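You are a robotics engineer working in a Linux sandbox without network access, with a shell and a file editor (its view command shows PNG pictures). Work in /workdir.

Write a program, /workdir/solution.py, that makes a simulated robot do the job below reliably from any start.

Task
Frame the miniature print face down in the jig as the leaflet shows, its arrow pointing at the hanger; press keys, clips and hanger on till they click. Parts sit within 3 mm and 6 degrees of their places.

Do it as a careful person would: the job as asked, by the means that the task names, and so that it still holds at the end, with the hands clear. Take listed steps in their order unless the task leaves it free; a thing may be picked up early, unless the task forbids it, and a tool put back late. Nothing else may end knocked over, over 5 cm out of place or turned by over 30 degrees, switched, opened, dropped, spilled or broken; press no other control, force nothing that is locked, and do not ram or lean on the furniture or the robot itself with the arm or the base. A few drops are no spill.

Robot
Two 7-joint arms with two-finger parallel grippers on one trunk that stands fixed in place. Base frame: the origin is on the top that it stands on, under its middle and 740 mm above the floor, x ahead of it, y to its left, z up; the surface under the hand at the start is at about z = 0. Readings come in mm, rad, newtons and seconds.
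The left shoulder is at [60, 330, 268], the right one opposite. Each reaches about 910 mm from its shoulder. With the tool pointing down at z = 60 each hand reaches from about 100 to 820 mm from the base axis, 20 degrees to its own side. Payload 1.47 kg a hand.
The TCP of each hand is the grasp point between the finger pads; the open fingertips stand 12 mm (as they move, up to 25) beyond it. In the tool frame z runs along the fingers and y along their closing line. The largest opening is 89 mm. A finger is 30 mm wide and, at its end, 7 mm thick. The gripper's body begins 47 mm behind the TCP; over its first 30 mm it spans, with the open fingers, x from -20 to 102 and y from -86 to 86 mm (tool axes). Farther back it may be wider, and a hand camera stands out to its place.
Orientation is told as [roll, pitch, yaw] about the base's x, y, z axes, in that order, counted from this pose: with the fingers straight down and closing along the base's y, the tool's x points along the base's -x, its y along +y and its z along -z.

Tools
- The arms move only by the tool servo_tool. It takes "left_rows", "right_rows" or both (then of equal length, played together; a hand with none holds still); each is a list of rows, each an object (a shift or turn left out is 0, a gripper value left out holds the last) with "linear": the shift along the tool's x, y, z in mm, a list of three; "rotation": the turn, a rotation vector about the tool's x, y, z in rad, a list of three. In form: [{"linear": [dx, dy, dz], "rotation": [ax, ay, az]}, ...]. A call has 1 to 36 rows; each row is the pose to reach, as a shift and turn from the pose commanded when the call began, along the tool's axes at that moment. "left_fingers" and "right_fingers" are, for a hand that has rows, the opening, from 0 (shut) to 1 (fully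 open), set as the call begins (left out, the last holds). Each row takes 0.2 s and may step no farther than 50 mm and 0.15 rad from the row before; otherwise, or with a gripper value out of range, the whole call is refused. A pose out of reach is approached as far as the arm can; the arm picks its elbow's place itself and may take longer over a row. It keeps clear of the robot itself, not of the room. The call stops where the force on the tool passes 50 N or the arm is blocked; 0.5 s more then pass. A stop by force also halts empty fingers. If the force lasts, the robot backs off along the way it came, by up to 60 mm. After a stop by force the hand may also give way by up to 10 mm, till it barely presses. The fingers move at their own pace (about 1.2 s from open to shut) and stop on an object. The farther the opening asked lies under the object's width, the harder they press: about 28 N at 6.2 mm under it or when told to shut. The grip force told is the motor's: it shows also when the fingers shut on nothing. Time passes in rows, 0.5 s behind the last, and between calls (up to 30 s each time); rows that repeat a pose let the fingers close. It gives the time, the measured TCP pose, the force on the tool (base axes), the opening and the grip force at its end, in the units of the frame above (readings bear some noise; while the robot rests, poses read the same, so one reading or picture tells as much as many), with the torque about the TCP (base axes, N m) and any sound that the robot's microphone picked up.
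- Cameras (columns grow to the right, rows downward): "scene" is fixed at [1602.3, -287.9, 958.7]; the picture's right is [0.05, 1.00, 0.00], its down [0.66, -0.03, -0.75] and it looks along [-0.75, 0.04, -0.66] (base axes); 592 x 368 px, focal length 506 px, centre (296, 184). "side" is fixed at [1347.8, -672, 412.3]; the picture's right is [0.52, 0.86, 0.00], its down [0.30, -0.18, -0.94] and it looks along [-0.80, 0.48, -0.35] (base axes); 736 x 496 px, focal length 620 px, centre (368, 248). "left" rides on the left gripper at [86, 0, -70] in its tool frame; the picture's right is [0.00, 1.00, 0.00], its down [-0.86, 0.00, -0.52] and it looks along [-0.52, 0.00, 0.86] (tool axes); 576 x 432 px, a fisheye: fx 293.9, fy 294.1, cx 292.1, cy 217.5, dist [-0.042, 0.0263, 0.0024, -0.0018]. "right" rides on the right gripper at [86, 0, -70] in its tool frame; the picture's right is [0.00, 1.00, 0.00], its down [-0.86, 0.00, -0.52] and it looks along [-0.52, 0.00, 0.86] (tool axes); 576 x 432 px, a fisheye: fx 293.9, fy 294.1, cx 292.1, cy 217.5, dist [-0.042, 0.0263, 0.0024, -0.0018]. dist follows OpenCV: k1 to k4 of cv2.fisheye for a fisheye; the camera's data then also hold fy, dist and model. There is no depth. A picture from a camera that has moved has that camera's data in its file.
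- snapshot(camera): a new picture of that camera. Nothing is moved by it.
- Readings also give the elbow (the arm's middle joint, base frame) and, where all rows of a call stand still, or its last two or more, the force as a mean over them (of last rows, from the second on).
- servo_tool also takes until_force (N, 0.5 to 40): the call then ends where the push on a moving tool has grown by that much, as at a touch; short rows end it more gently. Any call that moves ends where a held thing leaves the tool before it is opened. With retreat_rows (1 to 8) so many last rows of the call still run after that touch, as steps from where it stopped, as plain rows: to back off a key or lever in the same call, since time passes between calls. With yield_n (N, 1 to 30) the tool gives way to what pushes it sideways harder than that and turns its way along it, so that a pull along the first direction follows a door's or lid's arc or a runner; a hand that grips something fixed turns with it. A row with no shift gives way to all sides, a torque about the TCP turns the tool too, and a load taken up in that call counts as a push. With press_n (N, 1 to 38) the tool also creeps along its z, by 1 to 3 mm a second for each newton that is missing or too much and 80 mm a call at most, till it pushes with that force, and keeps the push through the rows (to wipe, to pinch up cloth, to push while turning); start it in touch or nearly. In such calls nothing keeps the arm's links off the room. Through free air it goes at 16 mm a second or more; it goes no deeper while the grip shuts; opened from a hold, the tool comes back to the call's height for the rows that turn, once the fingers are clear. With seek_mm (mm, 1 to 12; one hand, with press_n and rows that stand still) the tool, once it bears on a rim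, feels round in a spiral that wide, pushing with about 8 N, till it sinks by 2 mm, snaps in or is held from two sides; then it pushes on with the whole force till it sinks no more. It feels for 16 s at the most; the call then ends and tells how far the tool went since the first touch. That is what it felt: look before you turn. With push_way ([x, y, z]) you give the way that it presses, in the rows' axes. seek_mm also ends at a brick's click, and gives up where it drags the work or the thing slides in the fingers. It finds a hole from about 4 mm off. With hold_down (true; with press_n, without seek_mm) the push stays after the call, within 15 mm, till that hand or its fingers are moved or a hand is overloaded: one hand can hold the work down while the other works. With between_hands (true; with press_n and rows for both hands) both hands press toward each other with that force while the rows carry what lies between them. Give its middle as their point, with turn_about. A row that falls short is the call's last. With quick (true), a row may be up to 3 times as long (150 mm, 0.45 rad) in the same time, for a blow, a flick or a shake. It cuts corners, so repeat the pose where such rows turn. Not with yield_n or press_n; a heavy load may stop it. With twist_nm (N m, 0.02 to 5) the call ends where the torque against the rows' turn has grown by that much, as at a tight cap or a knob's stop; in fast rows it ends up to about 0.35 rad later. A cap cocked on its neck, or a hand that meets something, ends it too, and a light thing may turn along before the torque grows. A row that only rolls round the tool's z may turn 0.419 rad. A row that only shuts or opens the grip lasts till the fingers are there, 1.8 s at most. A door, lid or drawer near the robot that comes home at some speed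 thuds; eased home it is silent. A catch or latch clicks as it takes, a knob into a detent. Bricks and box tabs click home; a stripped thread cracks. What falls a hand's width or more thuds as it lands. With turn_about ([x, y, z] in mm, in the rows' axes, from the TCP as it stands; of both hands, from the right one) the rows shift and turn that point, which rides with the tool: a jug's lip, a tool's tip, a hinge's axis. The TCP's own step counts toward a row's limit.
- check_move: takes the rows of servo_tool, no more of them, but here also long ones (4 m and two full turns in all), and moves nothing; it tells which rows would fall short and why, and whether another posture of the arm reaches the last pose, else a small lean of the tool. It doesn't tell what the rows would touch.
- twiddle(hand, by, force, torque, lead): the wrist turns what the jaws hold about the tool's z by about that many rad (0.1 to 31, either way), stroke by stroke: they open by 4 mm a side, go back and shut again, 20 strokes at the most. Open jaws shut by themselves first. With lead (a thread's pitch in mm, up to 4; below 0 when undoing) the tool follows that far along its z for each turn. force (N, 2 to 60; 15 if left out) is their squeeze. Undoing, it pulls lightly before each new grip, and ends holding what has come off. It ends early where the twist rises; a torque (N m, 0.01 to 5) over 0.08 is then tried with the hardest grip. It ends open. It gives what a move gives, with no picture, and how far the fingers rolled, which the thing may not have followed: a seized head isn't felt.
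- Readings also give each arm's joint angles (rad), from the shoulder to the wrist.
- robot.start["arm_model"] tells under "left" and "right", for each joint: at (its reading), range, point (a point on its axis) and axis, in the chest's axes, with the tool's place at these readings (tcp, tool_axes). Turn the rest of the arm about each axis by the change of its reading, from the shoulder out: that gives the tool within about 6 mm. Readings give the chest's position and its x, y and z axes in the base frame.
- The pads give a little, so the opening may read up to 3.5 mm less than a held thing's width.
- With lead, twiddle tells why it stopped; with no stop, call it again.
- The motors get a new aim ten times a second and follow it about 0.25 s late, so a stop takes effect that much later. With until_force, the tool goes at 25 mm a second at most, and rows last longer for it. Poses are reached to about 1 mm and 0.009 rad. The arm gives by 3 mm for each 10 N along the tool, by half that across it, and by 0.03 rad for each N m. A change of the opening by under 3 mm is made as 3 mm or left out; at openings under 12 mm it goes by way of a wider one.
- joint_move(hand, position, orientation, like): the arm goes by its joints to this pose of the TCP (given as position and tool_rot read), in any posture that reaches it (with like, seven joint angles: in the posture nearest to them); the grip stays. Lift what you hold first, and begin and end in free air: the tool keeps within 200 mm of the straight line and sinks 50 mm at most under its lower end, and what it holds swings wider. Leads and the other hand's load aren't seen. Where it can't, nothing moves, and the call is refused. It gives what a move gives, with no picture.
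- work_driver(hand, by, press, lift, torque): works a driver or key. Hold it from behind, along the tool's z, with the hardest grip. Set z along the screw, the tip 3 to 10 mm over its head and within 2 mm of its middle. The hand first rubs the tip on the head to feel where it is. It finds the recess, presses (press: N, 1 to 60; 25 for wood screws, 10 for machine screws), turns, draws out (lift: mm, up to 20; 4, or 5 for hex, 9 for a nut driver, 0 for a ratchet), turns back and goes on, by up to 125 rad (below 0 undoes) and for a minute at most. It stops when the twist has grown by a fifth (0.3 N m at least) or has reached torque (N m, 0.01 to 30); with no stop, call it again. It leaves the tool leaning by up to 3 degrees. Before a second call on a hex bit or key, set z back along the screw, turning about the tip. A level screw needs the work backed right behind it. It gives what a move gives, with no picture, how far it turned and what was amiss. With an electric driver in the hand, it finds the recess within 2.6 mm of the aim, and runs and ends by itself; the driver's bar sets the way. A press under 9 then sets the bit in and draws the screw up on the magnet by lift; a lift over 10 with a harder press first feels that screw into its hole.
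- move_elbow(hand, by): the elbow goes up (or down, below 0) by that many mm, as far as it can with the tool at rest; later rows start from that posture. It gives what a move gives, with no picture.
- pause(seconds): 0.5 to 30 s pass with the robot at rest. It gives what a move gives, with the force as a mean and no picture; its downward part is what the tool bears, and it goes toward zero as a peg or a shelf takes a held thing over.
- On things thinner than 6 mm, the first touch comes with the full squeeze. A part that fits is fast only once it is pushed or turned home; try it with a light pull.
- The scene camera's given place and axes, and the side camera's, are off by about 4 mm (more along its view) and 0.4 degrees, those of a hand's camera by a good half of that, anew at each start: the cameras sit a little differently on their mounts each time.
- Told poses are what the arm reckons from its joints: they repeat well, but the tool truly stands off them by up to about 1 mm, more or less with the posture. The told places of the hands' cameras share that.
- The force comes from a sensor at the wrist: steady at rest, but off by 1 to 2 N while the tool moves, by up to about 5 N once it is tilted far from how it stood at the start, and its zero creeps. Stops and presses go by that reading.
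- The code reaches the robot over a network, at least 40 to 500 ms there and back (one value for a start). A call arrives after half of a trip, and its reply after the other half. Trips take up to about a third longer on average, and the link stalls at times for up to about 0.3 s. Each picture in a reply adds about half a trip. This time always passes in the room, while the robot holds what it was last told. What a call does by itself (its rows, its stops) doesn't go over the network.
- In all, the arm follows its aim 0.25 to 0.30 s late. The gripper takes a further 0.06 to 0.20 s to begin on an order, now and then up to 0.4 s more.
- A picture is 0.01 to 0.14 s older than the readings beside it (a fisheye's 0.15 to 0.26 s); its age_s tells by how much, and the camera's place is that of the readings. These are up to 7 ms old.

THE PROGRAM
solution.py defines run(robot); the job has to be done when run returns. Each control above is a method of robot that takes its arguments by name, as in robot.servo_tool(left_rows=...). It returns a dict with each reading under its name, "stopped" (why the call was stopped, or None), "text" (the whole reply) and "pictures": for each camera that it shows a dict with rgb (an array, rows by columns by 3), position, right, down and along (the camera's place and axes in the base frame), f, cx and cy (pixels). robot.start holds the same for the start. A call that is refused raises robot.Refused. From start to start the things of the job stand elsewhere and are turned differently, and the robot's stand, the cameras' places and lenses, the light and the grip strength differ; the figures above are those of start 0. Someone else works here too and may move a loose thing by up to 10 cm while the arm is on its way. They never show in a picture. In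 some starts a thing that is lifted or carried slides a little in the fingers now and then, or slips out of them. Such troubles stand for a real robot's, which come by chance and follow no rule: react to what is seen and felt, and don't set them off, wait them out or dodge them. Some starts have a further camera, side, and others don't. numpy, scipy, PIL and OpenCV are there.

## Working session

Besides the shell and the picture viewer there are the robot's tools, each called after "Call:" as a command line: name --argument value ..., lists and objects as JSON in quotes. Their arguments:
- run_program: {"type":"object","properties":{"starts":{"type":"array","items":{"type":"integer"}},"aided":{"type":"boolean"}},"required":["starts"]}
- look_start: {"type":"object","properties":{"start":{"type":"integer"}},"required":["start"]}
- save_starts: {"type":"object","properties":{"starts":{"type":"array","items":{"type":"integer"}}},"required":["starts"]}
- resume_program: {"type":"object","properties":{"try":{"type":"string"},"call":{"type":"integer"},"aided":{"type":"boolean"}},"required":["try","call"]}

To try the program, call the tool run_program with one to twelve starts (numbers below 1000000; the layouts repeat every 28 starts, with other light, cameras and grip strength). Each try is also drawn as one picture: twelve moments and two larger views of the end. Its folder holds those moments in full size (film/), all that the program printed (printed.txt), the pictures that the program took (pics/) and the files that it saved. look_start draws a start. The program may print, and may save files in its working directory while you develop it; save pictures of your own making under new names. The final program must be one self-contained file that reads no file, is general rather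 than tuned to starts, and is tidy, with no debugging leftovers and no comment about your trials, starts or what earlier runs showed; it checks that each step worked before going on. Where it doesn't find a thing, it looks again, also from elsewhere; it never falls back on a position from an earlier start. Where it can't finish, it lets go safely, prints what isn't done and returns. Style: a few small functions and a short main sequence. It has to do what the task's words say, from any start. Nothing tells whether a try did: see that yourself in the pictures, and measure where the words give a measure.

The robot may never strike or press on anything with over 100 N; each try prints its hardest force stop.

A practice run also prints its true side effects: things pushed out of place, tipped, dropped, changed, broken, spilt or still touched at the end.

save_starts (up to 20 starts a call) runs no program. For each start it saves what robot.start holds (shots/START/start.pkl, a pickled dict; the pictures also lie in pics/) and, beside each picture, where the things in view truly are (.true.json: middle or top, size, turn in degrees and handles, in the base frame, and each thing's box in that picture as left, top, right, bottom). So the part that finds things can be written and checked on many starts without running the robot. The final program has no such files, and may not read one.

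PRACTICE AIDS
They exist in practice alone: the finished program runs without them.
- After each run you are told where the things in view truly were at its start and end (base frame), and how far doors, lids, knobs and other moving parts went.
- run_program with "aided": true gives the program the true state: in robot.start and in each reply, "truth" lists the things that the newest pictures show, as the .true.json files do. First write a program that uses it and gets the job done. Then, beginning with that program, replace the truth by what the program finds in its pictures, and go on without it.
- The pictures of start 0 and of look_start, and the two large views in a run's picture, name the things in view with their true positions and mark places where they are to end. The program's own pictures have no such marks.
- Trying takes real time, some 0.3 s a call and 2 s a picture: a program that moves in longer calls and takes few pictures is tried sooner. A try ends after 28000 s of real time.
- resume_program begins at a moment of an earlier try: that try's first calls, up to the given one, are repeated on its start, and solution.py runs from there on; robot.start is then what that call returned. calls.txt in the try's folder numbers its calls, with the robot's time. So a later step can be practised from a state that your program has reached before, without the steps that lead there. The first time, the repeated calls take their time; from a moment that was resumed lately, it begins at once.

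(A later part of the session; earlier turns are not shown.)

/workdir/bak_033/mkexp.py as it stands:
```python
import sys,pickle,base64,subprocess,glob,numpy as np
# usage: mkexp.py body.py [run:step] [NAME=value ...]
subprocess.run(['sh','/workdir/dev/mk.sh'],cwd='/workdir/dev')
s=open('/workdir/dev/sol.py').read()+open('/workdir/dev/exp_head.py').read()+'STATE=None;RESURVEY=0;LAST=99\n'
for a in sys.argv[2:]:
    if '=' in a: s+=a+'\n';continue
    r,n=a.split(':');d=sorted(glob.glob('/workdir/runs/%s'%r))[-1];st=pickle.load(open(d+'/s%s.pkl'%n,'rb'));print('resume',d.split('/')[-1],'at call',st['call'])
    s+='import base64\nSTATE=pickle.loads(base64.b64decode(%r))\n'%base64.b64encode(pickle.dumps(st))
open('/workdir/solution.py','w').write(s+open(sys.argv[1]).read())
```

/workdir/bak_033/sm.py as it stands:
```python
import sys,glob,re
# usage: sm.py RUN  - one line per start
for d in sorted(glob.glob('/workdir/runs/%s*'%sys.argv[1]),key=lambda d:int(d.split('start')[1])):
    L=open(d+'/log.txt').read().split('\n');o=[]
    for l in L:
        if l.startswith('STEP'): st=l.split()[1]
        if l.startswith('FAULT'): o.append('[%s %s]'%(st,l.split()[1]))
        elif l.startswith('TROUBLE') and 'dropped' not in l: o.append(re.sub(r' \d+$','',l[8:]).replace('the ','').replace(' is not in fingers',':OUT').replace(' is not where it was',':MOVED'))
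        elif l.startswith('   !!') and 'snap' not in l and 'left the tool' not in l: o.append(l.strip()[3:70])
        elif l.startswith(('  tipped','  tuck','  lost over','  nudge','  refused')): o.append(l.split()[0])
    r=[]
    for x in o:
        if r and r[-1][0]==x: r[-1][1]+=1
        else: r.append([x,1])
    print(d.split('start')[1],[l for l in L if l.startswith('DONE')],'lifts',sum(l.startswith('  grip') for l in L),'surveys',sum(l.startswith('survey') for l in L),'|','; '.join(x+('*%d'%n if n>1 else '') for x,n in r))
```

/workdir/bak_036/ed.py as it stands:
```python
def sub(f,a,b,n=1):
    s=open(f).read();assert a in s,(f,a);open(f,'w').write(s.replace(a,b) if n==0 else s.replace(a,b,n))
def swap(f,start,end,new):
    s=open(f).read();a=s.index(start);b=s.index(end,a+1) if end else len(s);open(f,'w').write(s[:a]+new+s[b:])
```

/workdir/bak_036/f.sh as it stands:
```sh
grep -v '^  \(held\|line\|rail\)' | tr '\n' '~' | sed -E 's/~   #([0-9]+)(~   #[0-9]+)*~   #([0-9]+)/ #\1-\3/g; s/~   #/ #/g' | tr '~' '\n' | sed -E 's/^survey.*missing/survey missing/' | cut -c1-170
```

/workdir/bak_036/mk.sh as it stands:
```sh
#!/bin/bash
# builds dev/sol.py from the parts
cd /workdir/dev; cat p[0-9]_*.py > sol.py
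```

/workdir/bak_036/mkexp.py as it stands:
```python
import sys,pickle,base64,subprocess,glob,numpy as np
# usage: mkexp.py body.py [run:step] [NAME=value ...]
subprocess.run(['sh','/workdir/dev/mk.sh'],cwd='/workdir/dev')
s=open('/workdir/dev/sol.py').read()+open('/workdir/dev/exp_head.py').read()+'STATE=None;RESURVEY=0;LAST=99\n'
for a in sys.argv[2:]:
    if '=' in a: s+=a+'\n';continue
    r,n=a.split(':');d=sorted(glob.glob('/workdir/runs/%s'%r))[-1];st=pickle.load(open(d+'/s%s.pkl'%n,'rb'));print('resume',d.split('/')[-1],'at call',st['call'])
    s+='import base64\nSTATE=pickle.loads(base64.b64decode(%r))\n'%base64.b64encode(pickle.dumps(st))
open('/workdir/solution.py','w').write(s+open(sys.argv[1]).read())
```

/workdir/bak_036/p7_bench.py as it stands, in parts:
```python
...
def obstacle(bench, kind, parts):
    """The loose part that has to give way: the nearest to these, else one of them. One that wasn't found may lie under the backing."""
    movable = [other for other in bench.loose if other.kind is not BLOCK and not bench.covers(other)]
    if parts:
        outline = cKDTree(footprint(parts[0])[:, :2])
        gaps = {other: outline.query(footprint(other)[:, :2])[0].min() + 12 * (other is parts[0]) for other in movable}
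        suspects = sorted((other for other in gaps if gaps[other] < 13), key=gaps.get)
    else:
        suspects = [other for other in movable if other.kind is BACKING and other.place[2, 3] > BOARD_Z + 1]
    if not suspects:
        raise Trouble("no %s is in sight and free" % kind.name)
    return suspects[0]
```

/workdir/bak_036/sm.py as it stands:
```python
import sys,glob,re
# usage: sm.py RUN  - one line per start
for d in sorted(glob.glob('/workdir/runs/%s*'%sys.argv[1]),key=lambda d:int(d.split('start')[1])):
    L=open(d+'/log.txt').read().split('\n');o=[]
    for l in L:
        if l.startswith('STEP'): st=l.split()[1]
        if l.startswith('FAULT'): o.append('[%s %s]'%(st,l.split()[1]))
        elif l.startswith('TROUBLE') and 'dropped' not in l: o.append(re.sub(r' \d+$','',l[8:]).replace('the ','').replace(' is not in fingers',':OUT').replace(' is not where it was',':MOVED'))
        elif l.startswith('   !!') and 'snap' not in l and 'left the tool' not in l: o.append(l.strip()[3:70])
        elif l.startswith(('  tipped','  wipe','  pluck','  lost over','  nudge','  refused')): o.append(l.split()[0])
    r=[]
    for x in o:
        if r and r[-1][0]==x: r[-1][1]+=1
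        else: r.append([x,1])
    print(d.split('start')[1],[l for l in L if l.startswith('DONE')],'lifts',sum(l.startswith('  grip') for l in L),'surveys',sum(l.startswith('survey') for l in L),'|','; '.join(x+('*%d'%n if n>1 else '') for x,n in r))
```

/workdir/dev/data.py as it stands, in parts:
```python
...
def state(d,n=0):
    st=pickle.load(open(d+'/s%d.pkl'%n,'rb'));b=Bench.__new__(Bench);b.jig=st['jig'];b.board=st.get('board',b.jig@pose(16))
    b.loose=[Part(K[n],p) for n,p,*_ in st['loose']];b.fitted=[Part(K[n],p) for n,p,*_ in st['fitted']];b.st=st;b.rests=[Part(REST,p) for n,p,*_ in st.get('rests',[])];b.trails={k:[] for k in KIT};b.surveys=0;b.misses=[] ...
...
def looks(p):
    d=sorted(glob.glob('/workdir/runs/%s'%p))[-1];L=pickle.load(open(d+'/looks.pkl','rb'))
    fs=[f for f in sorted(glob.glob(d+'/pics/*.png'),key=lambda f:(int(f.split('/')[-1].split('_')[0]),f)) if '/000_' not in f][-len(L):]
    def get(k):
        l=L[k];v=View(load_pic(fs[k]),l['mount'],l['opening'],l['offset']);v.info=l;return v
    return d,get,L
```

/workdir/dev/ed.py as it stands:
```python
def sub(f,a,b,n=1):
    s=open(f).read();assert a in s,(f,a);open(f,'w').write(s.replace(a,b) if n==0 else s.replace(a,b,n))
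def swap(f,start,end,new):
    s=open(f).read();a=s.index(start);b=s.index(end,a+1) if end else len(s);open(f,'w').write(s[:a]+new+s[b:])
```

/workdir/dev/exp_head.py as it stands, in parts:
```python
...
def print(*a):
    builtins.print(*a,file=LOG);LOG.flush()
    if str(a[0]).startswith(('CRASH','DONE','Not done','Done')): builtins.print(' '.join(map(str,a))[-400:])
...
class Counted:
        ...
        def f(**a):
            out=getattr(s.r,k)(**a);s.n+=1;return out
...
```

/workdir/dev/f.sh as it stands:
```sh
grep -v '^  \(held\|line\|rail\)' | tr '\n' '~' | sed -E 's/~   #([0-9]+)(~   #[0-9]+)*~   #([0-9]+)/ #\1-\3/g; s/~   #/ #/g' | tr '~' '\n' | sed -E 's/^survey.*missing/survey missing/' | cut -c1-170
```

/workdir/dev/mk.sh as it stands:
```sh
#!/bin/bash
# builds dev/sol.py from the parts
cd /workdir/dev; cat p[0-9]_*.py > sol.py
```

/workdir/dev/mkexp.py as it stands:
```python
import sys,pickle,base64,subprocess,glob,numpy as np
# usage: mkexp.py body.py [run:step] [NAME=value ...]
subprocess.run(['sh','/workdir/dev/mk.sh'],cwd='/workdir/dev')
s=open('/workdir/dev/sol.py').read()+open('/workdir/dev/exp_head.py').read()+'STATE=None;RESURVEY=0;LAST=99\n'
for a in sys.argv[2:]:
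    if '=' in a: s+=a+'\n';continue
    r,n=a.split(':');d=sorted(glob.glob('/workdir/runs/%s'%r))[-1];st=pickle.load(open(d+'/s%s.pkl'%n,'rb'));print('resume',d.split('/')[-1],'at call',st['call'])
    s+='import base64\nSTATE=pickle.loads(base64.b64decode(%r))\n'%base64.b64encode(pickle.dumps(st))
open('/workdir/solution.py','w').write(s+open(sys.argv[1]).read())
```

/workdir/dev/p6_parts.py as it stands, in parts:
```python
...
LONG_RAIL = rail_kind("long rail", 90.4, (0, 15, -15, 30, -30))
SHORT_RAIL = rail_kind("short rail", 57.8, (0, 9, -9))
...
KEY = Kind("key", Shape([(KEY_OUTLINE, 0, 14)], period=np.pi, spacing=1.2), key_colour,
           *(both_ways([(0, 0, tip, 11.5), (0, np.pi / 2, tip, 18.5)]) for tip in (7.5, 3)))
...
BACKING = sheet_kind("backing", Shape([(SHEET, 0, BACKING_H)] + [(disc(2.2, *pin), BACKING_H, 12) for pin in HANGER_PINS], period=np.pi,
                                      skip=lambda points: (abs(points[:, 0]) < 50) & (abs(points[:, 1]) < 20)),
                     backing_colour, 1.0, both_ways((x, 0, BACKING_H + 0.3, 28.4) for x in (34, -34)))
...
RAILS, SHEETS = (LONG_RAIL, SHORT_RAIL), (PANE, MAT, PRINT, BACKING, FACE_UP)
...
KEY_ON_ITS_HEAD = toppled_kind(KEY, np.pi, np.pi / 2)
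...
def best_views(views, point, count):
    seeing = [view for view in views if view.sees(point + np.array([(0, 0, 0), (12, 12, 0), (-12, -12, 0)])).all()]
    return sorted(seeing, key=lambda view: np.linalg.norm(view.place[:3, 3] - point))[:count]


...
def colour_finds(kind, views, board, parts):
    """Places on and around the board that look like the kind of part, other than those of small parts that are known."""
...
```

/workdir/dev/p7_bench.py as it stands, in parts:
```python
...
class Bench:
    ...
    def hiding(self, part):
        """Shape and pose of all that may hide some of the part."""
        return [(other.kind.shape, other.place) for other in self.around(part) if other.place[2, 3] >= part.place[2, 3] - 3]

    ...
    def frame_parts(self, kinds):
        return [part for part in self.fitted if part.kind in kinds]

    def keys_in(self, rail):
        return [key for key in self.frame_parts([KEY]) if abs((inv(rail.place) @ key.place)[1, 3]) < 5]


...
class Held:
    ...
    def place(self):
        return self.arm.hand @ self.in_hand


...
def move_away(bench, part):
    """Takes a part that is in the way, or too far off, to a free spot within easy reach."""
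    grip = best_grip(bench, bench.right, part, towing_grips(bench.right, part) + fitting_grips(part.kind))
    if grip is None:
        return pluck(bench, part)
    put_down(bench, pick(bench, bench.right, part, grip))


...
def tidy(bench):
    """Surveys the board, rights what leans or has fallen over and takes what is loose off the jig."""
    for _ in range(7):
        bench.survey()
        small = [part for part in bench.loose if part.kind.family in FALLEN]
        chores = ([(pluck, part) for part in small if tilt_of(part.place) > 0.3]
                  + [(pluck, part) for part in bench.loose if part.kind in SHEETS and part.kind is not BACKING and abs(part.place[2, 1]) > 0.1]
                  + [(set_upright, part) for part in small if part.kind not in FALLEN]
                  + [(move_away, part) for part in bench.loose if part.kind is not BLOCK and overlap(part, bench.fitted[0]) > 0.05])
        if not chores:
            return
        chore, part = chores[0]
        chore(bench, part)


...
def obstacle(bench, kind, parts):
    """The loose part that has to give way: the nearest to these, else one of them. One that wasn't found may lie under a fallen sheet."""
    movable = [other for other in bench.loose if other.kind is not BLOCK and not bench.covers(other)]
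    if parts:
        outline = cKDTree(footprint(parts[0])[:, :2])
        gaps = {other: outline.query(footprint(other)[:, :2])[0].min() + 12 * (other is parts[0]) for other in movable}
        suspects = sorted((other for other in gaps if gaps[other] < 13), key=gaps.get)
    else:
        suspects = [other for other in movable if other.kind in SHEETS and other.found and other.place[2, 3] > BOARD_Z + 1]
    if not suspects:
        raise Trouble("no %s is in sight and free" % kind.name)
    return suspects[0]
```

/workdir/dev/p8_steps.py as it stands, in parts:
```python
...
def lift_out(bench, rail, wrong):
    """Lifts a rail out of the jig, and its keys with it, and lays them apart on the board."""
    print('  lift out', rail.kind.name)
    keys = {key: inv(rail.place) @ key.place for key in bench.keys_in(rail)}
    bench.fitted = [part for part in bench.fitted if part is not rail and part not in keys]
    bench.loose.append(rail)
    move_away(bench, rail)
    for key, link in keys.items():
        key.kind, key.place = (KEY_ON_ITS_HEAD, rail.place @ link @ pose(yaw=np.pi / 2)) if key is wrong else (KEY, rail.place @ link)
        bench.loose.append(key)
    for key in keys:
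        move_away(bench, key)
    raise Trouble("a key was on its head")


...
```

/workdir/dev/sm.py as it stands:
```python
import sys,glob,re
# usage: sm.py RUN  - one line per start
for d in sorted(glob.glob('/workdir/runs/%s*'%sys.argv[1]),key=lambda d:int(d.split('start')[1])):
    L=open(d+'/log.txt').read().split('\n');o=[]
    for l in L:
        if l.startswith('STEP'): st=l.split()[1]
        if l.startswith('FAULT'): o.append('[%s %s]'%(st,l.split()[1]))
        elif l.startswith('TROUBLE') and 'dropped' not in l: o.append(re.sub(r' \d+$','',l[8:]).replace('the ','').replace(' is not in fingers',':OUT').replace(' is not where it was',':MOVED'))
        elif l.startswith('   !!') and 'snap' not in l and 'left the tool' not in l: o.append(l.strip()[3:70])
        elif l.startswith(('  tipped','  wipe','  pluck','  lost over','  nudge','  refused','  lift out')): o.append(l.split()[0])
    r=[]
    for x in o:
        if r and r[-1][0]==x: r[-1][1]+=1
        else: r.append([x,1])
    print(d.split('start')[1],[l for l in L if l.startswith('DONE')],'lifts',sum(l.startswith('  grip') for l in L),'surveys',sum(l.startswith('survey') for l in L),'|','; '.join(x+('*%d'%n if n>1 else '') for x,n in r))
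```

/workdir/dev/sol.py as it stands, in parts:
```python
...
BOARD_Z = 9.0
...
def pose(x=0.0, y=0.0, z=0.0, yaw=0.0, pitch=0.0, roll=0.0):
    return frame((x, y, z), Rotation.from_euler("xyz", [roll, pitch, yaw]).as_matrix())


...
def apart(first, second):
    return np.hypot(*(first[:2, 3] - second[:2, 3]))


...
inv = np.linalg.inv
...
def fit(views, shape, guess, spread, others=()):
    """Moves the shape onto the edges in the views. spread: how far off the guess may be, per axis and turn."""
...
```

Call:
run_program --starts '[52,53,54,55,56,57]'

```text
start 52: the program ran to its end; ended at 644 s after 410 calls; force stops 0; side effects: none; picture: runs/037_start52/film.png
truly, at the start (base frame, mm): short frame rail middle [698.0, -557.0, 21.0], turned -135.0 degrees; long frame rail middle [737.0, -387.0, 21.0], turned 135.0 degrees; short frame rail middle [208.0, -70.0, 21.0], turned -124.0 degrees; long frame rail middle [405.0, -55.0, 21.0], turned 135.0 degrees; clear pane middle [580.0, -424.0, 18.0], turned 135.0 degrees; window mat middle [647.0, -491.0, 18.0], turned 135.0 degrees; miniature print middle [368.0, -212.0, 18.0], turned 135.0 degrees; backing board middle [301.0, -145.0, 23.0], turned 135.0 degrees; butterfly key middle [836.0, -383.0, 16.0], turned -41.0 degrees; butterfly key middle [844.0, -325.0, 16.0], turned -21.0 degrees; butterfly key middle [690.0, -201.0, 16.0], turned 58.0 degrees; butterfly key middle [629.0, -150.0, 16.0], turned 121.0 degrees; brass clip middle [535.0, -101.0, 15.0], turned 70.0 degrees; brass clip middle [878.0, -396.0, 15.0], turned -88.0 degrees; brass clip middle [583.0, -116.0, 15.0], turned -94.0 degrees; brass clip middle [304.0, -32.0, 15.0], turned 12.0 degrees
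truly, at the end (base frame, mm): short frame rail middle [478.0, -313.0, 35.0], turned -45.0 degrees; long frame rail middle [559.0, -290.0, 35.0], turned 45.0 degrees; short frame rail middle [582.0, -210.0, 35.0], turned 135.0 degrees; long frame rail middle [501.0, -233.0, 35.0], turned -135.0 degrees; clear pane middle [530.0, -261.0, 28.0], turned -45.0 degrees; window mat middle [647.0, -491.0, 18.0], turned 135.0 degrees; miniature print middle [368.0, -212.0, 18.0], turned 135.0 degrees; backing board middle [301.0, -145.0, 23.0], turned 135.0 degrees; butterfly key middle [614.0, -238.0, 34.0], turned -135.0 degrees; butterfly key middle [446.0, -285.0, 34.0], turned -135.0 degrees; butterfly key middle [554.0, -177.0, 34.0], turned -43.0 degrees; butterfly key middle [507.0, -345.0, 34.0], turned -45.0 degrees; brass clip middle [535.0, -101.0, 15.0], turned 70.0 degrees; brass clip middle [878.0, -396.0, 15.0], turned -88.0 degrees; brass clip middle [583.0, -116.0, 15.0], turned -94.0 degrees; brass clip middle [304.0, -32.0, 15.0], turned 12.0 degrees
DONE 9 []

start 53: the program ran to its end; ended at 3053 s after 1580 calls; force stops 0; side effects: none; picture: runs/037_start53/film.png
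truly, at the start (base frame, mm): short frame rail middle [678.0, -609.0, 21.0], turned 56.0 degrees; long frame rail middle [696.0, -311.0, 21.0], turned 20.0 degrees; short frame rail middle [209.0, -119.0, 21.0], turned 145.0 degrees; long frame rail middle [370.0, -90.0, 21.0], turned 135.0 degrees; clear pane middle [545.0, -459.0, 18.0], turned 135.0 degrees; window mat middle [612.0, -527.0, 18.0], turned 135.0 degrees; miniature print middle [332.0, -247.0, 18.0], turned 135.0 degrees; backing board middle [304.0, -206.0, 24.0], turned -9.0 degrees; butterfly key middle [526.0, -134.0, 16.0], turned 83.0 degrees; butterfly key middle [837.0, -432.0, 16.0], turned -47.0 degrees; butterfly key middle [569.0, -177.0, 16.0], turned 96.0 degrees; butterfly key middle [495.0, -44.0, 16.0], turned 150.0 degrees; brass clip middle [513.0, -417.0, 15.0], turned -48.0 degrees; brass clip middle [712.0, -439.0, 15.0], turned -104.0 degrees; brass clip middle [352.0, -4.0, 15.0], turned -150.0 degrees; brass clip middle [257.0, -10.0, 15.0], turned -10.0 degrees
truly, at the end (base frame, mm): short frame rail middle [443.0, -349.0, 35.0], turned -45.0 degrees; long frame rail middle [524.0, -325.0, 35.0], turned 45.0 degrees; short frame rail middle [547.0, -245.0, 35.0], turned 135.0 degrees; long frame rail middle [466.0, -268.0, 35.0], turned -135.0 degrees; clear pane middle [545.0, -459.0, 18.0], turned 135.0 degrees; window mat middle [612.0, -527.0, 18.0], turned 135.0 degrees; miniature print middle [332.0, -247.0, 18.0], turned 135.0 degrees; backing board middle [304.0, -206.0, 24.0], turned -9.0 degrees; butterfly key middle [518.0, -213.0, 35.0], turned -45.0 degrees; butterfly key middle [411.0, -320.0, 34.0], turned -46.0 degrees; butterfly key middle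 [472.0, -381.0, 35.0], turned -43.0 degrees; butterfly key middle [580.0, -273.0, 35.0], turned 45.0 degrees; brass clip middle [513.0, -417.0, 15.0], turned -48.0 degrees; brass clip middle [712.0, -439.0, 15.0], turned -104.0 degrees; brass clip middle [352.0, -4.0, 15.0], turned -150.0 degrees; brass clip middle [257.0, -10.0, 15.0], turned -10.0 degrees
Not done no key is in sight and free
DONE 7 ['key no click', 'key no click', 'key no click']

start 54: the program ran to its end; ended at 1259 s after 745 calls; force stops 0; side effects: none; picture: runs/037_start54/film.png
truly, at the start (base frame, mm): short frame rail middle [649.0, -561.0, 21.0], turned -34.0 degrees; long frame rail middle [732.0, -392.0, 21.0], turned -42.0 degrees; short frame rail middle [135.0, -79.0, 21.0], turned -113.0 degrees; long frame rail middle [260.0, 52.0, 21.0], turned -41.0 degrees; clear pane middle [509.0, -424.0, 18.0], turned 135.0 degrees; window mat middle [576.0, -491.0, 18.0], turned 135.0 degrees; miniature print middle [297.0, -212.0, 18.0], turned 135.0 degrees; backing board middle [245.0, -168.0, 21.0], turned 132.0 degrees; butterfly key middle [742.0, -292.0, 16.0], turned -109.0 degrees; butterfly key middle [540.0, -100.0, 16.0], turned 149.0 degrees; butterfly key middle [426.0, -23.0, 16.0], turned -130.0 degrees; butterfly key middle [292.0, -74.0, 16.0], turned -40.0 degrees; brass clip middle [601.0, -159.0, 15.0], turned 177.0 degrees; brass clip middle [641.0, -437.0, 15.0], turned -140.0 degrees; brass clip middle [404.0, -102.0, 15.0], turned -100.0 degrees; brass clip middle [189.0, -11.0, 15.0], turned 77.0 degrees
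truly, at the end (base frame, mm): short frame rail middle [511.0, -210.0, 35.0], turned 135.0 degrees; long frame rail middle [431.0, -233.0, 35.0], turned -135.0 degrees; short frame rail middle [408.0, -313.0, 35.0], turned -45.0 degrees; long frame rail middle [488.0, -290.0, 35.0], turned 45.0 degrees; clear pane middle [460.0, -261.0, 28.0], turned -45.0 degrees; window mat middle [577.0, -491.0, 18.0], turned 135.0 degrees; miniature print middle [297.0, -212.0, 18.0], turned 135.0 degrees; backing board middle [246.0, -168.0, 21.0], turned 133.0 degrees; butterfly key middle [544.0, -239.0, 34.0], turned -135.0 degrees; butterfly key middle [436.0, -345.0, 34.0], turned -45.0 degrees; butterfly key middle [376.0, -284.0, 34.0], turned 45.0 degrees; butterfly key middle [483.0, -178.0, 34.0], turned 135.0 degrees; brass clip middle [601.0, -159.0, 15.0], turned 177.0 degrees; brass clip middle [641.0, -437.0, 15.0], turned -140.0 degrees; brass clip middle [404.0, -102.0, 15.0], turned -100.0 degrees; brass clip middle [189.0, -11.0, 15.0], turned 77.0 degrees
DONE 9 []

start 55: the program ran to its end; ended at 4380 s after 1850 calls; force stops 0; side effects: none; picture: runs/037_start55/film.png
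truly, at the start (base frame, mm): short frame rail middle [745.0, -551.0, 21.0], turned 175.0 degrees; long frame rail middle [737.0, -387.0, 21.0], turned 135.0 degrees; short frame rail middle [239.0, -97.0, 21.0], turned -135.0 degrees; long frame rail middle [414.0, -109.0, 21.0], turned -53.0 degrees; clear pane middle [580.0, -424.0, 18.0], turned 135.0 degrees; window mat middle [647.0, -491.0, 18.0], turned 135.0 degrees; miniature print middle [368.0, -212.0, 18.0], turned 135.0 degrees; backing board middle [301.0, -145.0, 23.0], turned 135.0 degrees; butterfly key middle [806.0, -291.0, 16.0], turned 52.0 degrees; butterfly key middle [661.0, -382.0, 16.0], turned -15.0 degrees; butterfly key middle [612.0, -143.0, 16.0], turned 73.0 degrees; butterfly key middle [450.0, 53.0, 16.0], turned 168.0 degrees; brass clip middle [704.0, -424.0, 15.0], turned 51.0 degrees; brass clip middle [805.0, -375.0, 15.0], turned 163.0 degrees; brass clip middle [245.0, -19.0, 15.0], turned 65.0 degrees; brass clip middle [385.0, 32.0, 15.0], turned -86.0 degrees
truly, at the end (base frame, mm): short frame rail middle [478.0, -313.0, 35.0], turned -45.0 degrees; long frame rail middle [501.0, -233.0, 35.0], turned -135.0 degrees; short frame rail middle [581.0, -210.0, 35.0], turned 135.0 degrees; long frame rail middle [559.0, -291.0, 35.0], turned 45.0 degrees; clear pane middle [489.0, -108.0, 10.0], turned 135.0 degrees; window mat middle [647.0, -491.0, 18.0], turned 135.0 degrees; miniature print middle [368.0, -212.0, 18.0], turned 135.0 degrees; backing board middle [301.0, -145.0, 23.0], turned 135.0 degrees; butterfly key middle [446.0, -284.0, 35.0], turned 45.0 degrees; butterfly key middle [614.0, -239.0, 34.0], turned -43.0 degrees; butterfly key middle [552.0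, -178.0, 35.0], turned -45.0 degrees; butterfly key middle [507.0, -345.0, 35.0], turned -48.0 degrees; brass clip middle [704.0, -424.0, 15.0], turned 51.0 degrees; brass clip middle [805.0, -375.0, 15.0], turned 163.0 degrees; brass clip middle [245.0, -19.0, 15.0], turned 65.0 degrees; brass clip middle [385.0, 32.0, 15.0], turned -86.0 degrees
Not done no key is in sight and free
DONE 6 ['key no click', 'key no click']

start 56: the program ran to its end; ended at 780 s after 500 calls; force stops 0; side effects: none; picture: runs/037_start56/film.png
truly, at the start (base frame, mm): short frame rail middle [723.0, -551.0, 21.0], turned 31.0 degrees; long frame rail middle [737.0, -387.0, 21.0], turned 135.0 degrees; short frame rail middle [229.0, -56.0, 21.0], turned 86.0 degrees; long frame rail middle [537.0, -100.0, 21.0], turned -137.0 degrees; clear pane middle [580.0, -424.0, 18.0], turned 135.0 degrees; window mat middle [647.0, -491.0, 18.0], turned 135.0 degrees; miniature print middle [368.0, -212.0, 18.0], turned 135.0 degrees; backing board middle [360.0, -148.0, 24.0], turned -12.0 degrees; butterfly key middle [588.0, -132.0, 16.0], turned 119.0 degrees; butterfly key middle [828.0, -474.0, 16.0], turned -94.0 degrees; butterfly key middle [701.0, -193.0, 16.0], turned -72.0 degrees; butterfly key middle [507.0, 1.0, 16.0], turned 148.0 degrees; brass clip middle [783.0, -315.0, 15.0], turned -110.0 degrees; brass clip middle [893.0, -427.0, 15.0], turned -105.0 degrees; brass clip middle [333.0, 40.0, 15.0], turned 126.0 degrees; brass clip middle [435.0, 22.0, 15.0], turned 108.0 degrees
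truly, at the end (base frame, mm): short frame rail middle [478.0, -314.0, 35.0], turned -45.0 degrees; long frame rail middle [559.0, -290.0, 35.0], turned 45.0 degrees; short frame rail middle [581.0, -210.0, 35.0], turned 135.0 degrees; long frame rail middle [500.0, -233.0, 35.0], turned -135.0 degrees; clear pane middle [530.0, -262.0, 28.0], turned -45.0 degrees; window mat middle [647.0, -491.0, 18.0], turned 135.0 degrees; miniature print middle [368.0, -212.0, 18.0], turned 135.0 degrees; backing board middle [360.0, -148.0, 24.0], turned -12.0 degrees; butterfly key middle [614.0, -238.0, 34.0], turned 46.0 degrees; butterfly key middle [445.0, -285.0, 34.0], turned -135.0 degrees; butterfly key middle [553.0, -178.0, 34.0], turned 136.0 degrees; butterfly key middle [507.0, -346.0, 34.0], turned -44.0 degrees; brass clip middle [783.0, -315.0, 15.0], turned -110.0 degrees; brass clip middle [893.0, -427.0, 15.0], turned -105.0 degrees; brass clip middle [333.0, 40.0, 15.0], turned 127.0 degrees; brass clip middle [435.0, 22.0, 15.0], turned 108.0 degrees
DONE 9 []

start 57: the program ran to its end; ended at 693 s after 457 calls; force stops 0; side effects: none; picture: runs/037_start57/film.png
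truly, at the start (base frame, mm): short frame rail middle [718.0, -537.0, 21.0], turned 45.0 degrees; long frame rail middle [737.0, -387.0, 21.0], turned 135.0 degrees; short frame rail middle [225.0, -65.0, 21.0], turned -49.0 degrees; long frame rail middle [339.0, -10.0, 21.0], turned 133.0 degrees; clear pane middle [580.0, -424.0, 18.0], turned 135.0 degrees; window mat middle [647.0, -491.0, 18.0], turned 135.0 degrees; miniature print middle [368.0, -212.0, 20.0], turned 135.0 degrees; backing board middle [322.0, -162.0, 21.0], turned 35.0 degrees; butterfly key middle [684.0, -207.0, 16.0], turned 35.0 degrees; butterfly key middle [659.0, -155.0, 16.0], turned 66.0 degrees; butterfly key middle [550.0, -49.0, 16.0], turned 97.0 degrees; butterfly key middle [462.0, -54.0, 16.0], turned 61.0 degrees; brass clip middle [743.0, -325.0, 15.0], turned 176.0 degrees; brass clip middle [826.0, -355.0, 15.0], turned -58.0 degrees; brass clip middle [381.0, 23.0, 15.0], turned -1.0 degrees; brass clip middle [602.0, -113.0, 15.0], turned 97.0 degrees
truly, at the end (base frame, mm): short frame rail middle [478.0, -313.0, 35.0], turned -45.0 degrees; long frame rail middle [559.0, -290.0, 35.0], turned 45.0 degrees; short frame rail middle [581.0, -210.0, 35.0], turned 135.0 degrees; long frame rail middle [501.0, -233.0, 35.0], turned -135.0 degrees; clear pane middle [530.0, -261.0, 28.0], turned -45.0 degrees; window mat middle [647.0, -491.0, 18.0], turned 135.0 degrees; miniature print middle [368.0, -212.0, 19.0], turned 135.0 degrees; backing board middle [322.0, -162.0, 21.0], turned 35.0 degrees; butterfly key middle [553.0, -177.0, 34.0], turned -44.0 degrees; butterfly key middle [507.0, -345.0, 34.0], turned -46.0 degrees; butterfly key middle [614.0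, -238.0, 34.0], turned 45.0 degrees; butterfly key middle [446.0, -284.0, 34.0], turned 45.0 degrees; brass clip middle [743.0, -325.0, 15.0], turned 176.0 degrees; brass clip middle [826.0, -355.0, 15.0], turned -58.0 degrees; brass clip middle [381.0, 23.0, 15.0], turned -1.0 degrees; brass clip middle [602.0, -113.0, 15.0], turned 97.0 degrees
DONE 9 []
```

```bash
cd /workdir; python3 dev/sm.py 037 | cut -c1-600; for s in 54; do sed -n '/FAULT/,$p' runs/037_start$s/log.txt | grep -v "^  line\|^  held\|^  press\|^  down\|^  grip" | sed 's/^survey.*missing/survey missing/' | cut -c1-150 | sh dev/f.sh | head -90; done
```

```text
52 ['DONE 9 []'] lifts 12 surveys 2 | [4 lift]
53 ["DONE 7 ['key no click', 'key no click', 'key no click']"] lifts 15 surveys 11 | [7 topple]; tipped; lift; fallen key:MOVED; key:MOVED; no key is in sight and free*7
54 ['DONE 9 []'] lifts 19 surveys 6 | refused; [6 topple]; tipped; lift; a key was on its head; refused; tipped*2
55 ["DONE 6 ['key no click', 'key no click']"] lifts 16 surveys 14 | [4 transit]; refused; tipped; lift; key:MOVED; fallen key:MOVED; key:MOVED; no key is in sight and free*7
56 ['DONE 9 []'] lifts 12 surveys 4 | long rail:OUT; [6 lift]; key:MOVED
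57 ['DONE 9 []'] lifts 11 surveys 3 | [5 lift]; tipped
FAULT topple key [143. 179.  38.]
TROUBLE dropped 220 #49
  lost at [434.75 -33.8   47.52] #50-59
  jig 0.72253025 [-0.2   0.55 -0.02]
gone [] #60-62
  examine 3 [426.17 -23.51   9.  ] [9.] fallen key 0.75/0.75 [428.36 -25.22   9.44] tilt 0.00
survey missing [] #63
  pick fallen key support 0.82 [-0.44 -0.04 -0.03 -0.01] cost 0.8 tilt 0.0 width 11 twist 0.04 #64
  tipped [419.  -11.7  33.3] [ 1.14  0.76 -0.01  1.79 -0.94  1.43  2.62] 17.710984646670838 #65-74
  jig 0.80237687 [0.1  0.35 0.06]
gone [] #75-77
  examine 3 [423.89 -17.81   9.  ] [9.] key 0.87/0.87 [423.44 -18.07   9.46] tilt 0.00
survey missing [] #78
  pick key support 0.90 [ 0.19  0.06 -0.   -0.01] cost 0.0 tilt 0.0 width 11 twist 0.026 #79-81
STEP 7 key call 348 #82
  pick key support 0.85 [ 0.45 -0.11 -0.01  0.  ] cost 0.0 tilt 0.0 width 11 twist 0.028 #83-85
  seek -0.08749999999999147 [-1.79  0.38] stopped in row 6 (right hand): it sank and bears again, or is held from two sides; the commanded pose is now
STEP 8 pane call 372
  top [-0.    0.08 -0.7 ]
  top [-2.2   0.48 -0.8 ]
  top [ 1.6  -0.32 -0.6 ] #86
  dark 0.7194791
  result key 0.89/66 [0.04 1.12 0.71 0.02 0.66 0.96]
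  lift out short rail #87
  pick short rail support 0.83 [-0.48 -0.68  0.3   0.  ] cost 0.0 tilt 0.0 width 30 twist 0.012 #88
  spot 2.1077121734976543
  put down [  55. -165.] 0.29589324555994345 #89
  pick key support 0.77 [-0.18  0.14  0.08  0.02] cost 12.8 tilt 0.0 width 11 twist 0.005 #90
  spot 0.9209723389230385
  put down [ 118. -141.] -1.2002723864338094 #91
  pick fallen key support 0.58 [-0.18 -1.68  0.04 -0.01] cost 12.8 tilt 0.0 width 11 twist -0.002 #92
  spot 1.8230328793898392
  put down [142. -96.] -1.3321332032720399
TROUBLE a key was on its head 452 #93-103
  jig 0.7985965 [0.2  0.39 0.07]
gone []
survey missing [] #104
  pick fallen key support 0.89 [-0.01  0.16  0.09  0.01] cost 0.9 tilt 0.0 width 18 twist 0.056 #105
  refused 2 [ 0.13  0.38  0.06  1.71 -0.02  1.05 -2.95] [ 0.57  0.76  0.    1.39 -0.97  1.64  2.27]
  tipped [ 625.4 -212.9   33.3] [ 0.58  1.02 -0.03  1.33 -0.95  1.51  2.42] 17.604131319708372 #106-115
  jig 0.8095594 [0.38 0.2  0.07]
gone [] #116-118
  examine 3 [ 627.11 -223.5     9.  ] [9.] fallen key 0.80/0.80 [ 627.08 -223.36    9.84] tilt 0.00
survey missing [] #119
  pick fallen key support 0.95 [-0.18  0.11  0.02 -0.  ] cost 0.8 tilt 0.0 width 18 twist -0.012 #120
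  tipped [ 625.7 -208.3   33.4] [ 0.6   1.02 -0.05  1.33 -0.94  1.5   2.42] 17.209369546910153 #121-130
  jig 0.81846017 [0.13 0.28 0.01]
gone [] #131-133
  examine 3 [ 627.82 -220.72    9.  ] [9.] key 0.93/0.93 [ 627.62 -221.09    9.37] tilt 0.00
survey missing [] #134
  pick short rail support 0.91 [ 0.24 -0.26  0.21 -0.  ] cost 0.0 tilt 0.0 width 30 twist -0.002 #135-138
  lower 0 0.9 -0.08690635750042475 [0.06 0.77] #139
  result short rail 0.90/199 [-0.1  -0.37  0.61  0.26 -0.21  0.16]
STEP 105 key call 636 #140
  pick key support 0.89 [-0.16 -0.2   0.04 -0.01] cost 0.0 tilt 0.0 width 11 twist 0.002 #141-143
STEP 107 key call 657 #144
  pick key support 0.90 [ 0.13 -0.01  0.02 -0.  ] cost 0.0 tilt 0.0 width 11 twist 0.005 #145-147
STEP 108 pane call 678
  top [-0.3  -0.12  0.4 ]
   !! ['heard: snap']
STEP 208 pane call 687
  top [0.37 0.16 0.2 ]
   !! ['heard: snap']
STEP 308 pane call 696
  top [0.75 0.16 0.2 ]
   !! ['heard: snap']
STEP 408 pane call 705
  top [ 0.18 -0.42  0.3 ]
   !! ['heard: snap']
STEP 508 pane call 714 #148
  pick pane support 0.91 [-0.42 -0.79 -0.3   0.  ] cost 0.0 tilt 0.0 width 55 twist -0.026 #149-151
  lower -0.09999999999999432 [-0.5  -0.13]
  probe 0.8000000089857338 0.0
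DONE 9 []
```

```bash
cd /workdir; for s in 53 55; do echo == $s; sed -n '/^STEP 8 /,$p' runs/037_start$s/log.txt | grep -v "^  line\|^  press\|^  down\|^  jig" | sed 's/^survey.*missing/survey missing/' | cut -c1-150 | sh dev/f.sh | head -44; done
```

```text
== 53
STEP 8 pane call 411
  top [-0.33  0.2  -0.5 ]
  top [-1.63  0.1  -0.3 ]
  top [ 1.57 -0.2  -0.5 ] #100
  dark 0.66180384
  result key 0.72/67 [ 0.72  0.58  1.35  0.38  0.61 -2.64]
  lift out short rail #101
  pick short rail support 0.81 [-0.62 -0.15  0.28 -0.  ] cost 0.0 tilt 0.0 width 30 twist 0.08
  grip 30.1 17.2 [-0.4   0.16  0.32] twist 0.079 #102
  spot 1.9754075913171107
  put down [  31. -165.] 0.43372757435888865 #103
  pick key support 0.72 [-0.55  0.02  0.08  0.01] cost 15.8 tilt 0.0 width 11 twist 0.009
  grip 12.0 18.6 [-0.03  0.31  0.23] twist 0.01 #104
  spot 1.0003459142119735
  put down [  88. -126.] -1.2432646264294576 #105
  pick fallen key support 0.50 [-0.44 -0.2   0.1  -0.05] cost 12.8 tilt 0.0 width 11 twist -0.009
TROUBLE the fallen key is not where it was 480 #106-116
gone [] #117-119
  examine 3 [ 604.35 -361.1    10.89] [ 9. 27.] key 0.68/0.68 [ 604.08 -361.47   13.46] tilt 0.07
survey missing [] #120
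  pick short rail support 0.92 [-0.22  0.12  0.19  0.  ] cost 0.0 tilt 0.0 width 30 twist 0.0
  grip 30.1 16.5 [ 0.14 -0.22 -0.29] twist 0.0 #121-123
  lower 0 0.9 0.28770902736866333 [0.15 0.73] #124
  result short rail 0.89/197 [ 0.12 -0.07  0.54  0.15 -0.26  0.11]
STEP 105 key call 553 #125
  pick key support 0.87 [-0.24  0.04  0.09 -0.  ] cost 0.0 tilt 0.0 width 11 twist 0.007
  grip 12.0 20.3 [0.09 0.09 0.22] twist 0.005 #126-129
STEP 107 key call 575 #130
  pick key support 0.10 [ 2.21  5.28 -0.02 -0.5 ] cost 0.0 tilt 0.0 width 11 twist 0.051
TROUBLE the key is not where it was 579 #131-141
gone [] #142-144
  examine 3 [ 587.71 -560.96    9.  ] [ 9. 19.] key 0.13/0.43 [ 588.96 -562.54   14.2 ] tilt 0.57 #145-147
  examine 3 [ 411.47 -320.99   25.73] [23. 41.] key 0.28/0.41 [ 411.43 -320.03   40.65] tilt 0.00 #148-150
  examine 3 [ 587.74 -560.99    9.  ] [ 9. 19.] key 0.13/0.44 [ 589.2  -562.12   14.87] tilt 0.54 #151-153
  examine 3 [ 523.49 -436.86    9.  ] [ 9. 19.] fallen key 0.04/0.41 [ 521.7  -431.56   21.55] tilt 0.32 #154-156
  examine 3 [ 530.84 -430.11    9.  ] [ 9. 19.] fallen key 0.02/0.28 [ 532.78 -423.62    9.71] tilt 0.00 #157-159
  examine 3 [ 481.36 -419.56    9.  ] [ 9. 31.] key 0.11/0.29 [ 476.   -421.46    9.22] tilt 0.00 #160-162
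  examine 3 [ 581.2  -554.51    9.  ] [ 9. 19.] key 0.09/0.36 [ 581.35 -555.4    15.77] tilt 0.31 #163-165
  examine 3 [ 556.44 -195.07    9.  ] [9.] fallen key 0.22/0.39 [ 547.67 -194.79    6.61] tilt 0.23
survey missing ['key']
TROUBLE no key is in sight and free 707 #166-176
gone [] #177-179
  examine 3 [ 533.74 -428.      9.  ] [ 9. 19.] key 0.16/0.39 [ 535.56 -430.89    7.83] tilt 0.49 #180-182
  examine 3 [ 587.33 -561.08    9.  ] [ 9. 19.] key 0.15/0.39 [ 585.85 -561.81    5.25] tilt 0.12 #183-185
== 55
STEP 8 pane call 442
  top [-0.03  0.36 -0.3 ]
  top [-2.53 -0.14 -0.5 ]
  top [ 2.27  0.06 -0.5 ] #102
  dark 0.6386002
  result key 0.66/69 [ 0.62  0.66  2.05  0.21  0.58 -0.65]
  lift out long rail #103
  pick long rail support 0.76 [-0.54  0.24  0.31 -0.  ] cost 0.0 tilt 0.0 width 30 twist 0.0
  grip 30.0 19.5 [ 0.39 -0.72  0.09] twist 0.002 #104
  spot 2.5668515299644827
  put down [ 88. 156.] 0.7207906174431411 #105
  pick key support 0.48 [0.03 0.77 0.12 0.02] cost 15.8 tilt 0.0 width 11 twist -0.058
TROUBLE the key is not where it was 495 #106-116
gone ['pane', 'fallen key'] #117-119
  examine 3 [512.55 -17.91   9.  ] [ 9. 27.] key 0.72/0.74 [510.98 -18.56  12.82] tilt 0.07 #120-122
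  examine 3 [ 452.39 -157.83    9.  ] [ 9. 27.] key 0.70/0.70 [ 453.17 -158.02   13.03] tilt 0.10
survey missing [] #123
  pick fallen key support 0.48 [-0.3  -0.7   0.09  0.04] cost 15.8 tilt 0.0 width 11 twist 0.002
TROUBLE the fallen key is not where it was 559 #124-134
gone ['pane'] #135-137
  examine 3 [511.8  -17.02   9.  ] [ 9. 27.] key 0.71/0.71 [511.1  -18.77  12.98] tilt 0.07
survey missing [] #138
  pick long rail support 0.92 [-0.25 -0.09  0.12 -0.  ] cost 0.0 tilt 0.0 width 30 twist 0.033
  grip 30.0 17.6 [ 0.05 -0.09  0.08] twist -0.01 #139-142
  lower 0 0.9 -0.02617111491230162 [0.33 0.25] #143
  result long rail 0.84/339 [-0.63 -0.7   1.08 -0.45  0.39 -0.17]
STEP 105 key call 635 #144
  pick key support 0.03 [-0.49  0.76  0.    0.1 ] cost 0.0 tilt 0.0 width 11 twist 0.103
TROUBLE the key is not where it was 639 #145-155
gone ['pane', 'key'] #156-158
  examine 3 [ 622.81 -525.73    9.  ] [ 9. 19.] key 0.13/0.36 [ 621.79 -526.34    6.33] tilt 0.09 #159-161
  examine 3 [ 520.  -380.8    9. ] [ 9. 31.] key 0.03/0.31 [ 517.78 -386.59   25.58] tilt 0.30 #162-164
  examine 3 [ 558.69 -401.05    9.  ] [ 9. 16.] key 0.12/0.31 [ 556.86 -400.77    9.49] tilt 0.30 #165-167
  examine 3 [ 569.7 -393.2    9. ] [ 9. 16.] key 0.13/0.33 [ 569.26 -395.97    5.6 ] tilt 0.56 #168-170
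  examine 3 [ 616.67 -517.7     9.  ] [ 9. 19.] fallen key 0.08/0.42 [ 616.86 -512.12    9.53] tilt 0.24 #171-173
  examine 3 [ 321.91 -216.58    9.  ] [ 9. 19.] fallen key 0.06/0.34 [ 325.77 -215.52   11.28] tilt 0.42 #174-176
  examine 3 [ 629.71 -524.35    9.  ] [ 9. 19.] key 0.09/0.35 [ 623.37 -526.63   14.33] tilt 0.50 #177-179
  examine 3 [ 506.27 -345.28   24.78] [23. 41.] key 0.42/0.59 [ 508.87 -346.95   28.32] tilt 0.16
survey missing ['key'] #180
  pick pane support 0.68 [-0.52  0.4   0.18  0.  ] cost 0.0 tilt 0.0 width 55 twist 0.035
  grip 54.8 17.1 [ 0.05 -0.29  0.53] twist 0.031 #181
  spot 3.2849614249792856
  put down [ 79. 138.] 4.6272159124395955 #182-191
gone ['pane'] #192-194
```

```bash
cd /workdir/dev; python3 - <<'E'
from ed import *
sub('p7_bench.py','may lie under a fallen sheet.','may lie under the backing.')
sub('p7_bench.py','if other.kind in SHEETS and other.found and other.place[2, 3] > BOARD_Z + 1]','if other.kind is BACKING and other.place[2, 3] > BOARD_Z + 1 and kind not in RAILS]')
sub('p7_bench.py','>= part.place[2, 3] - 3]','>= part.place[2, 3] - 6]')
sub('p7_bench.py','''        return [key for key in self.frame_parts([KEY]) if abs((inv(rail.place) @ key.place)[1, 3]) < 5]''','''        pockets = [rail.place @ pose(end * (rail.kind.shape.high[0] - 16)) for end in (1, -1)]
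        return [key for key in self.loose + self.fitted if key.kind.family is KEY and min(apart(key.place, pocket) for pocket in pockets) < 5
                and abs(key.place[2, 3] - rail.place[2, 3] - 4) < 6]''')
sub('p7_bench.py','''                  + [(set_upright, part)''','''                  + [(move_away, key) for rail in bench.loose if rail.kind in RAILS for key in bench.keys_in(rail)]
                  + [(set_upright, part)''')
sub('p7_bench.py','''rights what leans or has fallen over and takes what is loose off the jig."""
    for _ in range(7):''','''rights what leans or has fallen over, and takes what is loose out of the rails and off the jig."""
    for _ in range(9):''')
sub('p8_steps.py','''    for key in keys:
        move_away(bench, key)
''','')
sub('p8_steps.py','''and its keys with it, and lays them apart on the board."""''','''and its keys with it, and lays it on the board."""''')
E
sh mk.sh; cat > t4.py <<'E'
from data import *
for run,n,k,p in(('037_start53',8,105,(604.08,-361.47)),('037_start55',8,105,(510.98,-18.56)),('037_start55',8,123,(510.98,-18.56))):
    d,get,L=looks(run);v=get(k);b=state(d,n)
    V=[get(i) for i in range(106,116)]
    kind=SHORT_RAIL if '53' in run else LONG_RAIL
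    rail=max((f for f in colour_finds(kind,V,b.board,[]) if apart(f.place,pose(*p))<90),key=lambda f:f.score)
    for e,yaw in((1,np.pi/4),(-1,-np.pi/4)):
        pl=rail.place@pose(e*(kind.shape.high[0]-16),0,4,yaw)
        for W in([v],best_views(V,pl[:3,3],4)):
            print(run,k,pl[:3,3],['%.2f'%fit(W,s,q,(3,3,.5,0,0,.25),o).support for s,q in((KEY.shape,pl),(KEY_ON_ITS_HEAD.shape,pl@pose(yaw=np.pi/2))) for o in([],[(kind.shape,rail.place)])])
E
python3 t4.py
```

```text
037_start53 105 [ 664.57 -422.01   13.  ] ['0.29', '0.42', '0.31', '0.42']
037_start53 105 [ 664.57 -422.01   13.  ] ['0.41', '0.46', '0.43', '0.46']
037_start53 105 [ 604.03 -361.5    13.  ] ['0.50', '0.69', '0.49', '0.67']
037_start53 105 [ 604.03 -361.5    13.  ] ['0.62', '0.80', '0.57', '0.73']
037_start55 105 [511.29 -18.65  13.  ] ['0.59', '0.86', '0.58', '0.88']
037_start55 105 [511.29 -18.65  13.  ] ['0.70', '0.86', '0.64', '0.86']
037_start55 105 [ 452.76 -157.63   13.  ] ['0.47', '0.66', '0.48', '0.63']
037_start55 105 [ 452.76 -157.63   13.  ] ['0.61', '0.75', '0.57', '0.73']
037_start55 123 [511.29 -18.65  13.  ] ['0.48', '0.66', '0.48', '0.65']
037_start55 123 [511.29 -18.65  13.  ] ['0.70', '0.86', '0.64', '0.86']
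037_start55 123 [ 452.76 -157.63   13.  ] ['0.58', '0.83', '0.56', '0.86']
037_start55 123 [ 452.76 -157.63   13.  ] ['0.61', '0.75', '0.57', '0.73']
```

```bash
cd /workdir/dev; python3 mkexp.py e_steps.py 037_start55:8 LAST=8
```

```text
resume 037_start55 at call 442
```

Call:
resume_program --try "037_start55" --call 442

```text
start 55: the program crashed; ended at 890 s after 0 calls; force stops 0; side effects: none; picture: runs/038_start55/film.png
truly, at the start (base frame, mm): short frame rail middle [745.0, -551.0, 21.0], turned 175.0 degrees; long frame rail middle [737.0, -387.0, 21.0], turned 135.0 degrees; short frame rail middle [239.0, -97.0, 21.0], turned -135.0 degrees; long frame rail middle [414.0, -109.0, 21.0], turned -53.0 degrees; clear pane middle [580.0, -424.0, 18.0], turned 135.0 degrees; window mat middle [647.0, -491.0, 18.0], turned 135.0 degrees; miniature print middle [368.0, -212.0, 18.0], turned 135.0 degrees; backing board middle [301.0, -145.0, 23.0], turned 135.0 degrees; butterfly key middle [806.0, -291.0, 16.0], turned 52.0 degrees; butterfly key middle [661.0, -382.0, 16.0], turned -15.0 degrees; butterfly key middle [612.0, -143.0, 16.0], turned 73.0 degrees; butterfly key middle [450.0, 53.0, 16.0], turned 168.0 degrees; brass clip middle [704.0, -424.0, 15.0], turned 51.0 degrees; brass clip middle [805.0, -375.0, 15.0], turned 163.0 degrees; brass clip middle [245.0, -19.0, 15.0], turned 65.0 degrees; brass clip middle [385.0, 32.0, 15.0], turned -86.0 degrees
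truly, at the end (base frame, mm): short frame rail middle [478.0, -313.0, 35.0], turned -45.0 degrees; long frame rail middle [501.0, -233.0, 35.0], turned -135.0 degrees; short frame rail middle [582.0, -209.0, 35.0], turned 135.0 degrees; long frame rail middle [559.0, -290.0, 35.0], turned 45.0 degrees; clear pane middle [580.0, -424.0, 18.0], turned 135.0 degrees; window mat middle [647.0, -491.0, 18.0], turned 135.0 degrees; miniature print middle [368.0, -212.0, 18.0], turned 135.0 degrees; backing board middle [301.0, -145.0, 23.0], turned 135.0 degrees; butterfly key middle [446.0, -285.0, 35.0], turned 43.0 degrees; butterfly key middle [614.0, -239.0, 34.0], turned -45.0 degrees; butterfly key middle [553.0, -177.0, 35.0], turned -42.0 degrees; butterfly key middle [507.0, -345.0, 35.0], turned -48.0 degrees; brass clip middle [704.0, -424.0, 15.0], turned 51.0 degrees; brass clip middle [805.0, -375.0, 15.0], turned 163.0 degrees; brass clip middle [245.0, -19.0, 15.0], turned 65.0 degrees; brass clip middle [385.0, 32.0, 15.0], turned -86.0 degrees
Traceback (most recent call last):
  File "solution.py", line 2037, in run
    RNG=np.random.default_rng(int(abs(np.sum(robot.start['pictures']['scene']['position']))*100)+FAULTS)
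                                             ~~~~~~~~~~~~~~~~~~~~~~~^^^^^^^^^
KeyError: 'scene'
```

```bash
cd /workdir/dev; python3 - <<'E'
from ed import *
sub('e_steps.py',"robot.start['pictures']['scene']['position']","robot.start['pictures'].get('scene',{}).get('position',robot.start['right_position'])")
E
python3 mkexp.py e_steps.py 037_start55:8 LAST=8
```

```text
resume 037_start55 at call 442
```

Call:
resume_program --try "037_start55" --call 442

```text
start 55: the program ran to its end; ended at 1782 s after 434 calls; force stops 0; side effects: none; picture: runs/039_start55/film.png
truly, at the start (base frame, mm): short frame rail middle [745.0, -551.0, 21.0], turned 175.0 degrees; long frame rail middle [737.0, -387.0, 21.0], turned 135.0 degrees; short frame rail middle [239.0, -97.0, 21.0], turned -135.0 degrees; long frame rail middle [414.0, -109.0, 21.0], turned -53.0 degrees; clear pane middle [580.0, -424.0, 18.0], turned 135.0 degrees; window mat middle [647.0, -491.0, 18.0], turned 135.0 degrees; miniature print middle [368.0, -212.0, 18.0], turned 135.0 degrees; backing board middle [301.0, -145.0, 23.0], turned 135.0 degrees; butterfly key middle [806.0, -291.0, 16.0], turned 52.0 degrees; butterfly key middle [661.0, -382.0, 16.0], turned -15.0 degrees; butterfly key middle [612.0, -143.0, 16.0], turned 73.0 degrees; butterfly key middle [450.0, 53.0, 16.0], turned 168.0 degrees; brass clip middle [704.0, -424.0, 15.0], turned 51.0 degrees; brass clip middle [805.0, -375.0, 15.0], turned 163.0 degrees; brass clip middle [245.0, -19.0, 15.0], turned 65.0 degrees; brass clip middle [385.0, 32.0, 15.0], turned -86.0 degrees
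truly, at the end (base frame, mm): short frame rail middle [478.0, -313.0, 35.0], turned -45.0 degrees; long frame rail middle [502.0, -233.0, 35.0], turned -135.0 degrees; short frame rail middle [582.0, -210.0, 35.0], turned 135.0 degrees; long frame rail middle [558.0, -290.0, 35.0], turned 45.0 degrees; clear pane middle [530.0, -261.0, 28.0], turned -45.0 degrees; window mat middle [647.0, -491.0, 18.0], turned 135.0 degrees; miniature print middle [368.0, -212.0, 18.0], turned 135.0 degrees; backing board middle [301.0, -145.0, 23.0], turned 135.0 degrees; butterfly key middle [446.0, -284.0, 34.0], turned 44.0 degrees; butterfly key middle [614.0, -239.0, 34.0], turned 45.0 degrees; butterfly key middle [554.0, -177.0, 34.0], turned -45.0 degrees; butterfly key middle [507.0, -345.0, 34.0], turned -45.0 degrees; brass clip middle [704.0, -424.0, 15.0], turned 51.0 degrees; brass clip middle [805.0, -375.0, 15.0], turned 163.0 degrees; brass clip middle [245.0, -19.0, 15.0], turned 65.0 degrees; brass clip middle [385.0, 32.0, 15.0], turned -86.0 degrees
DONE 9 []
```

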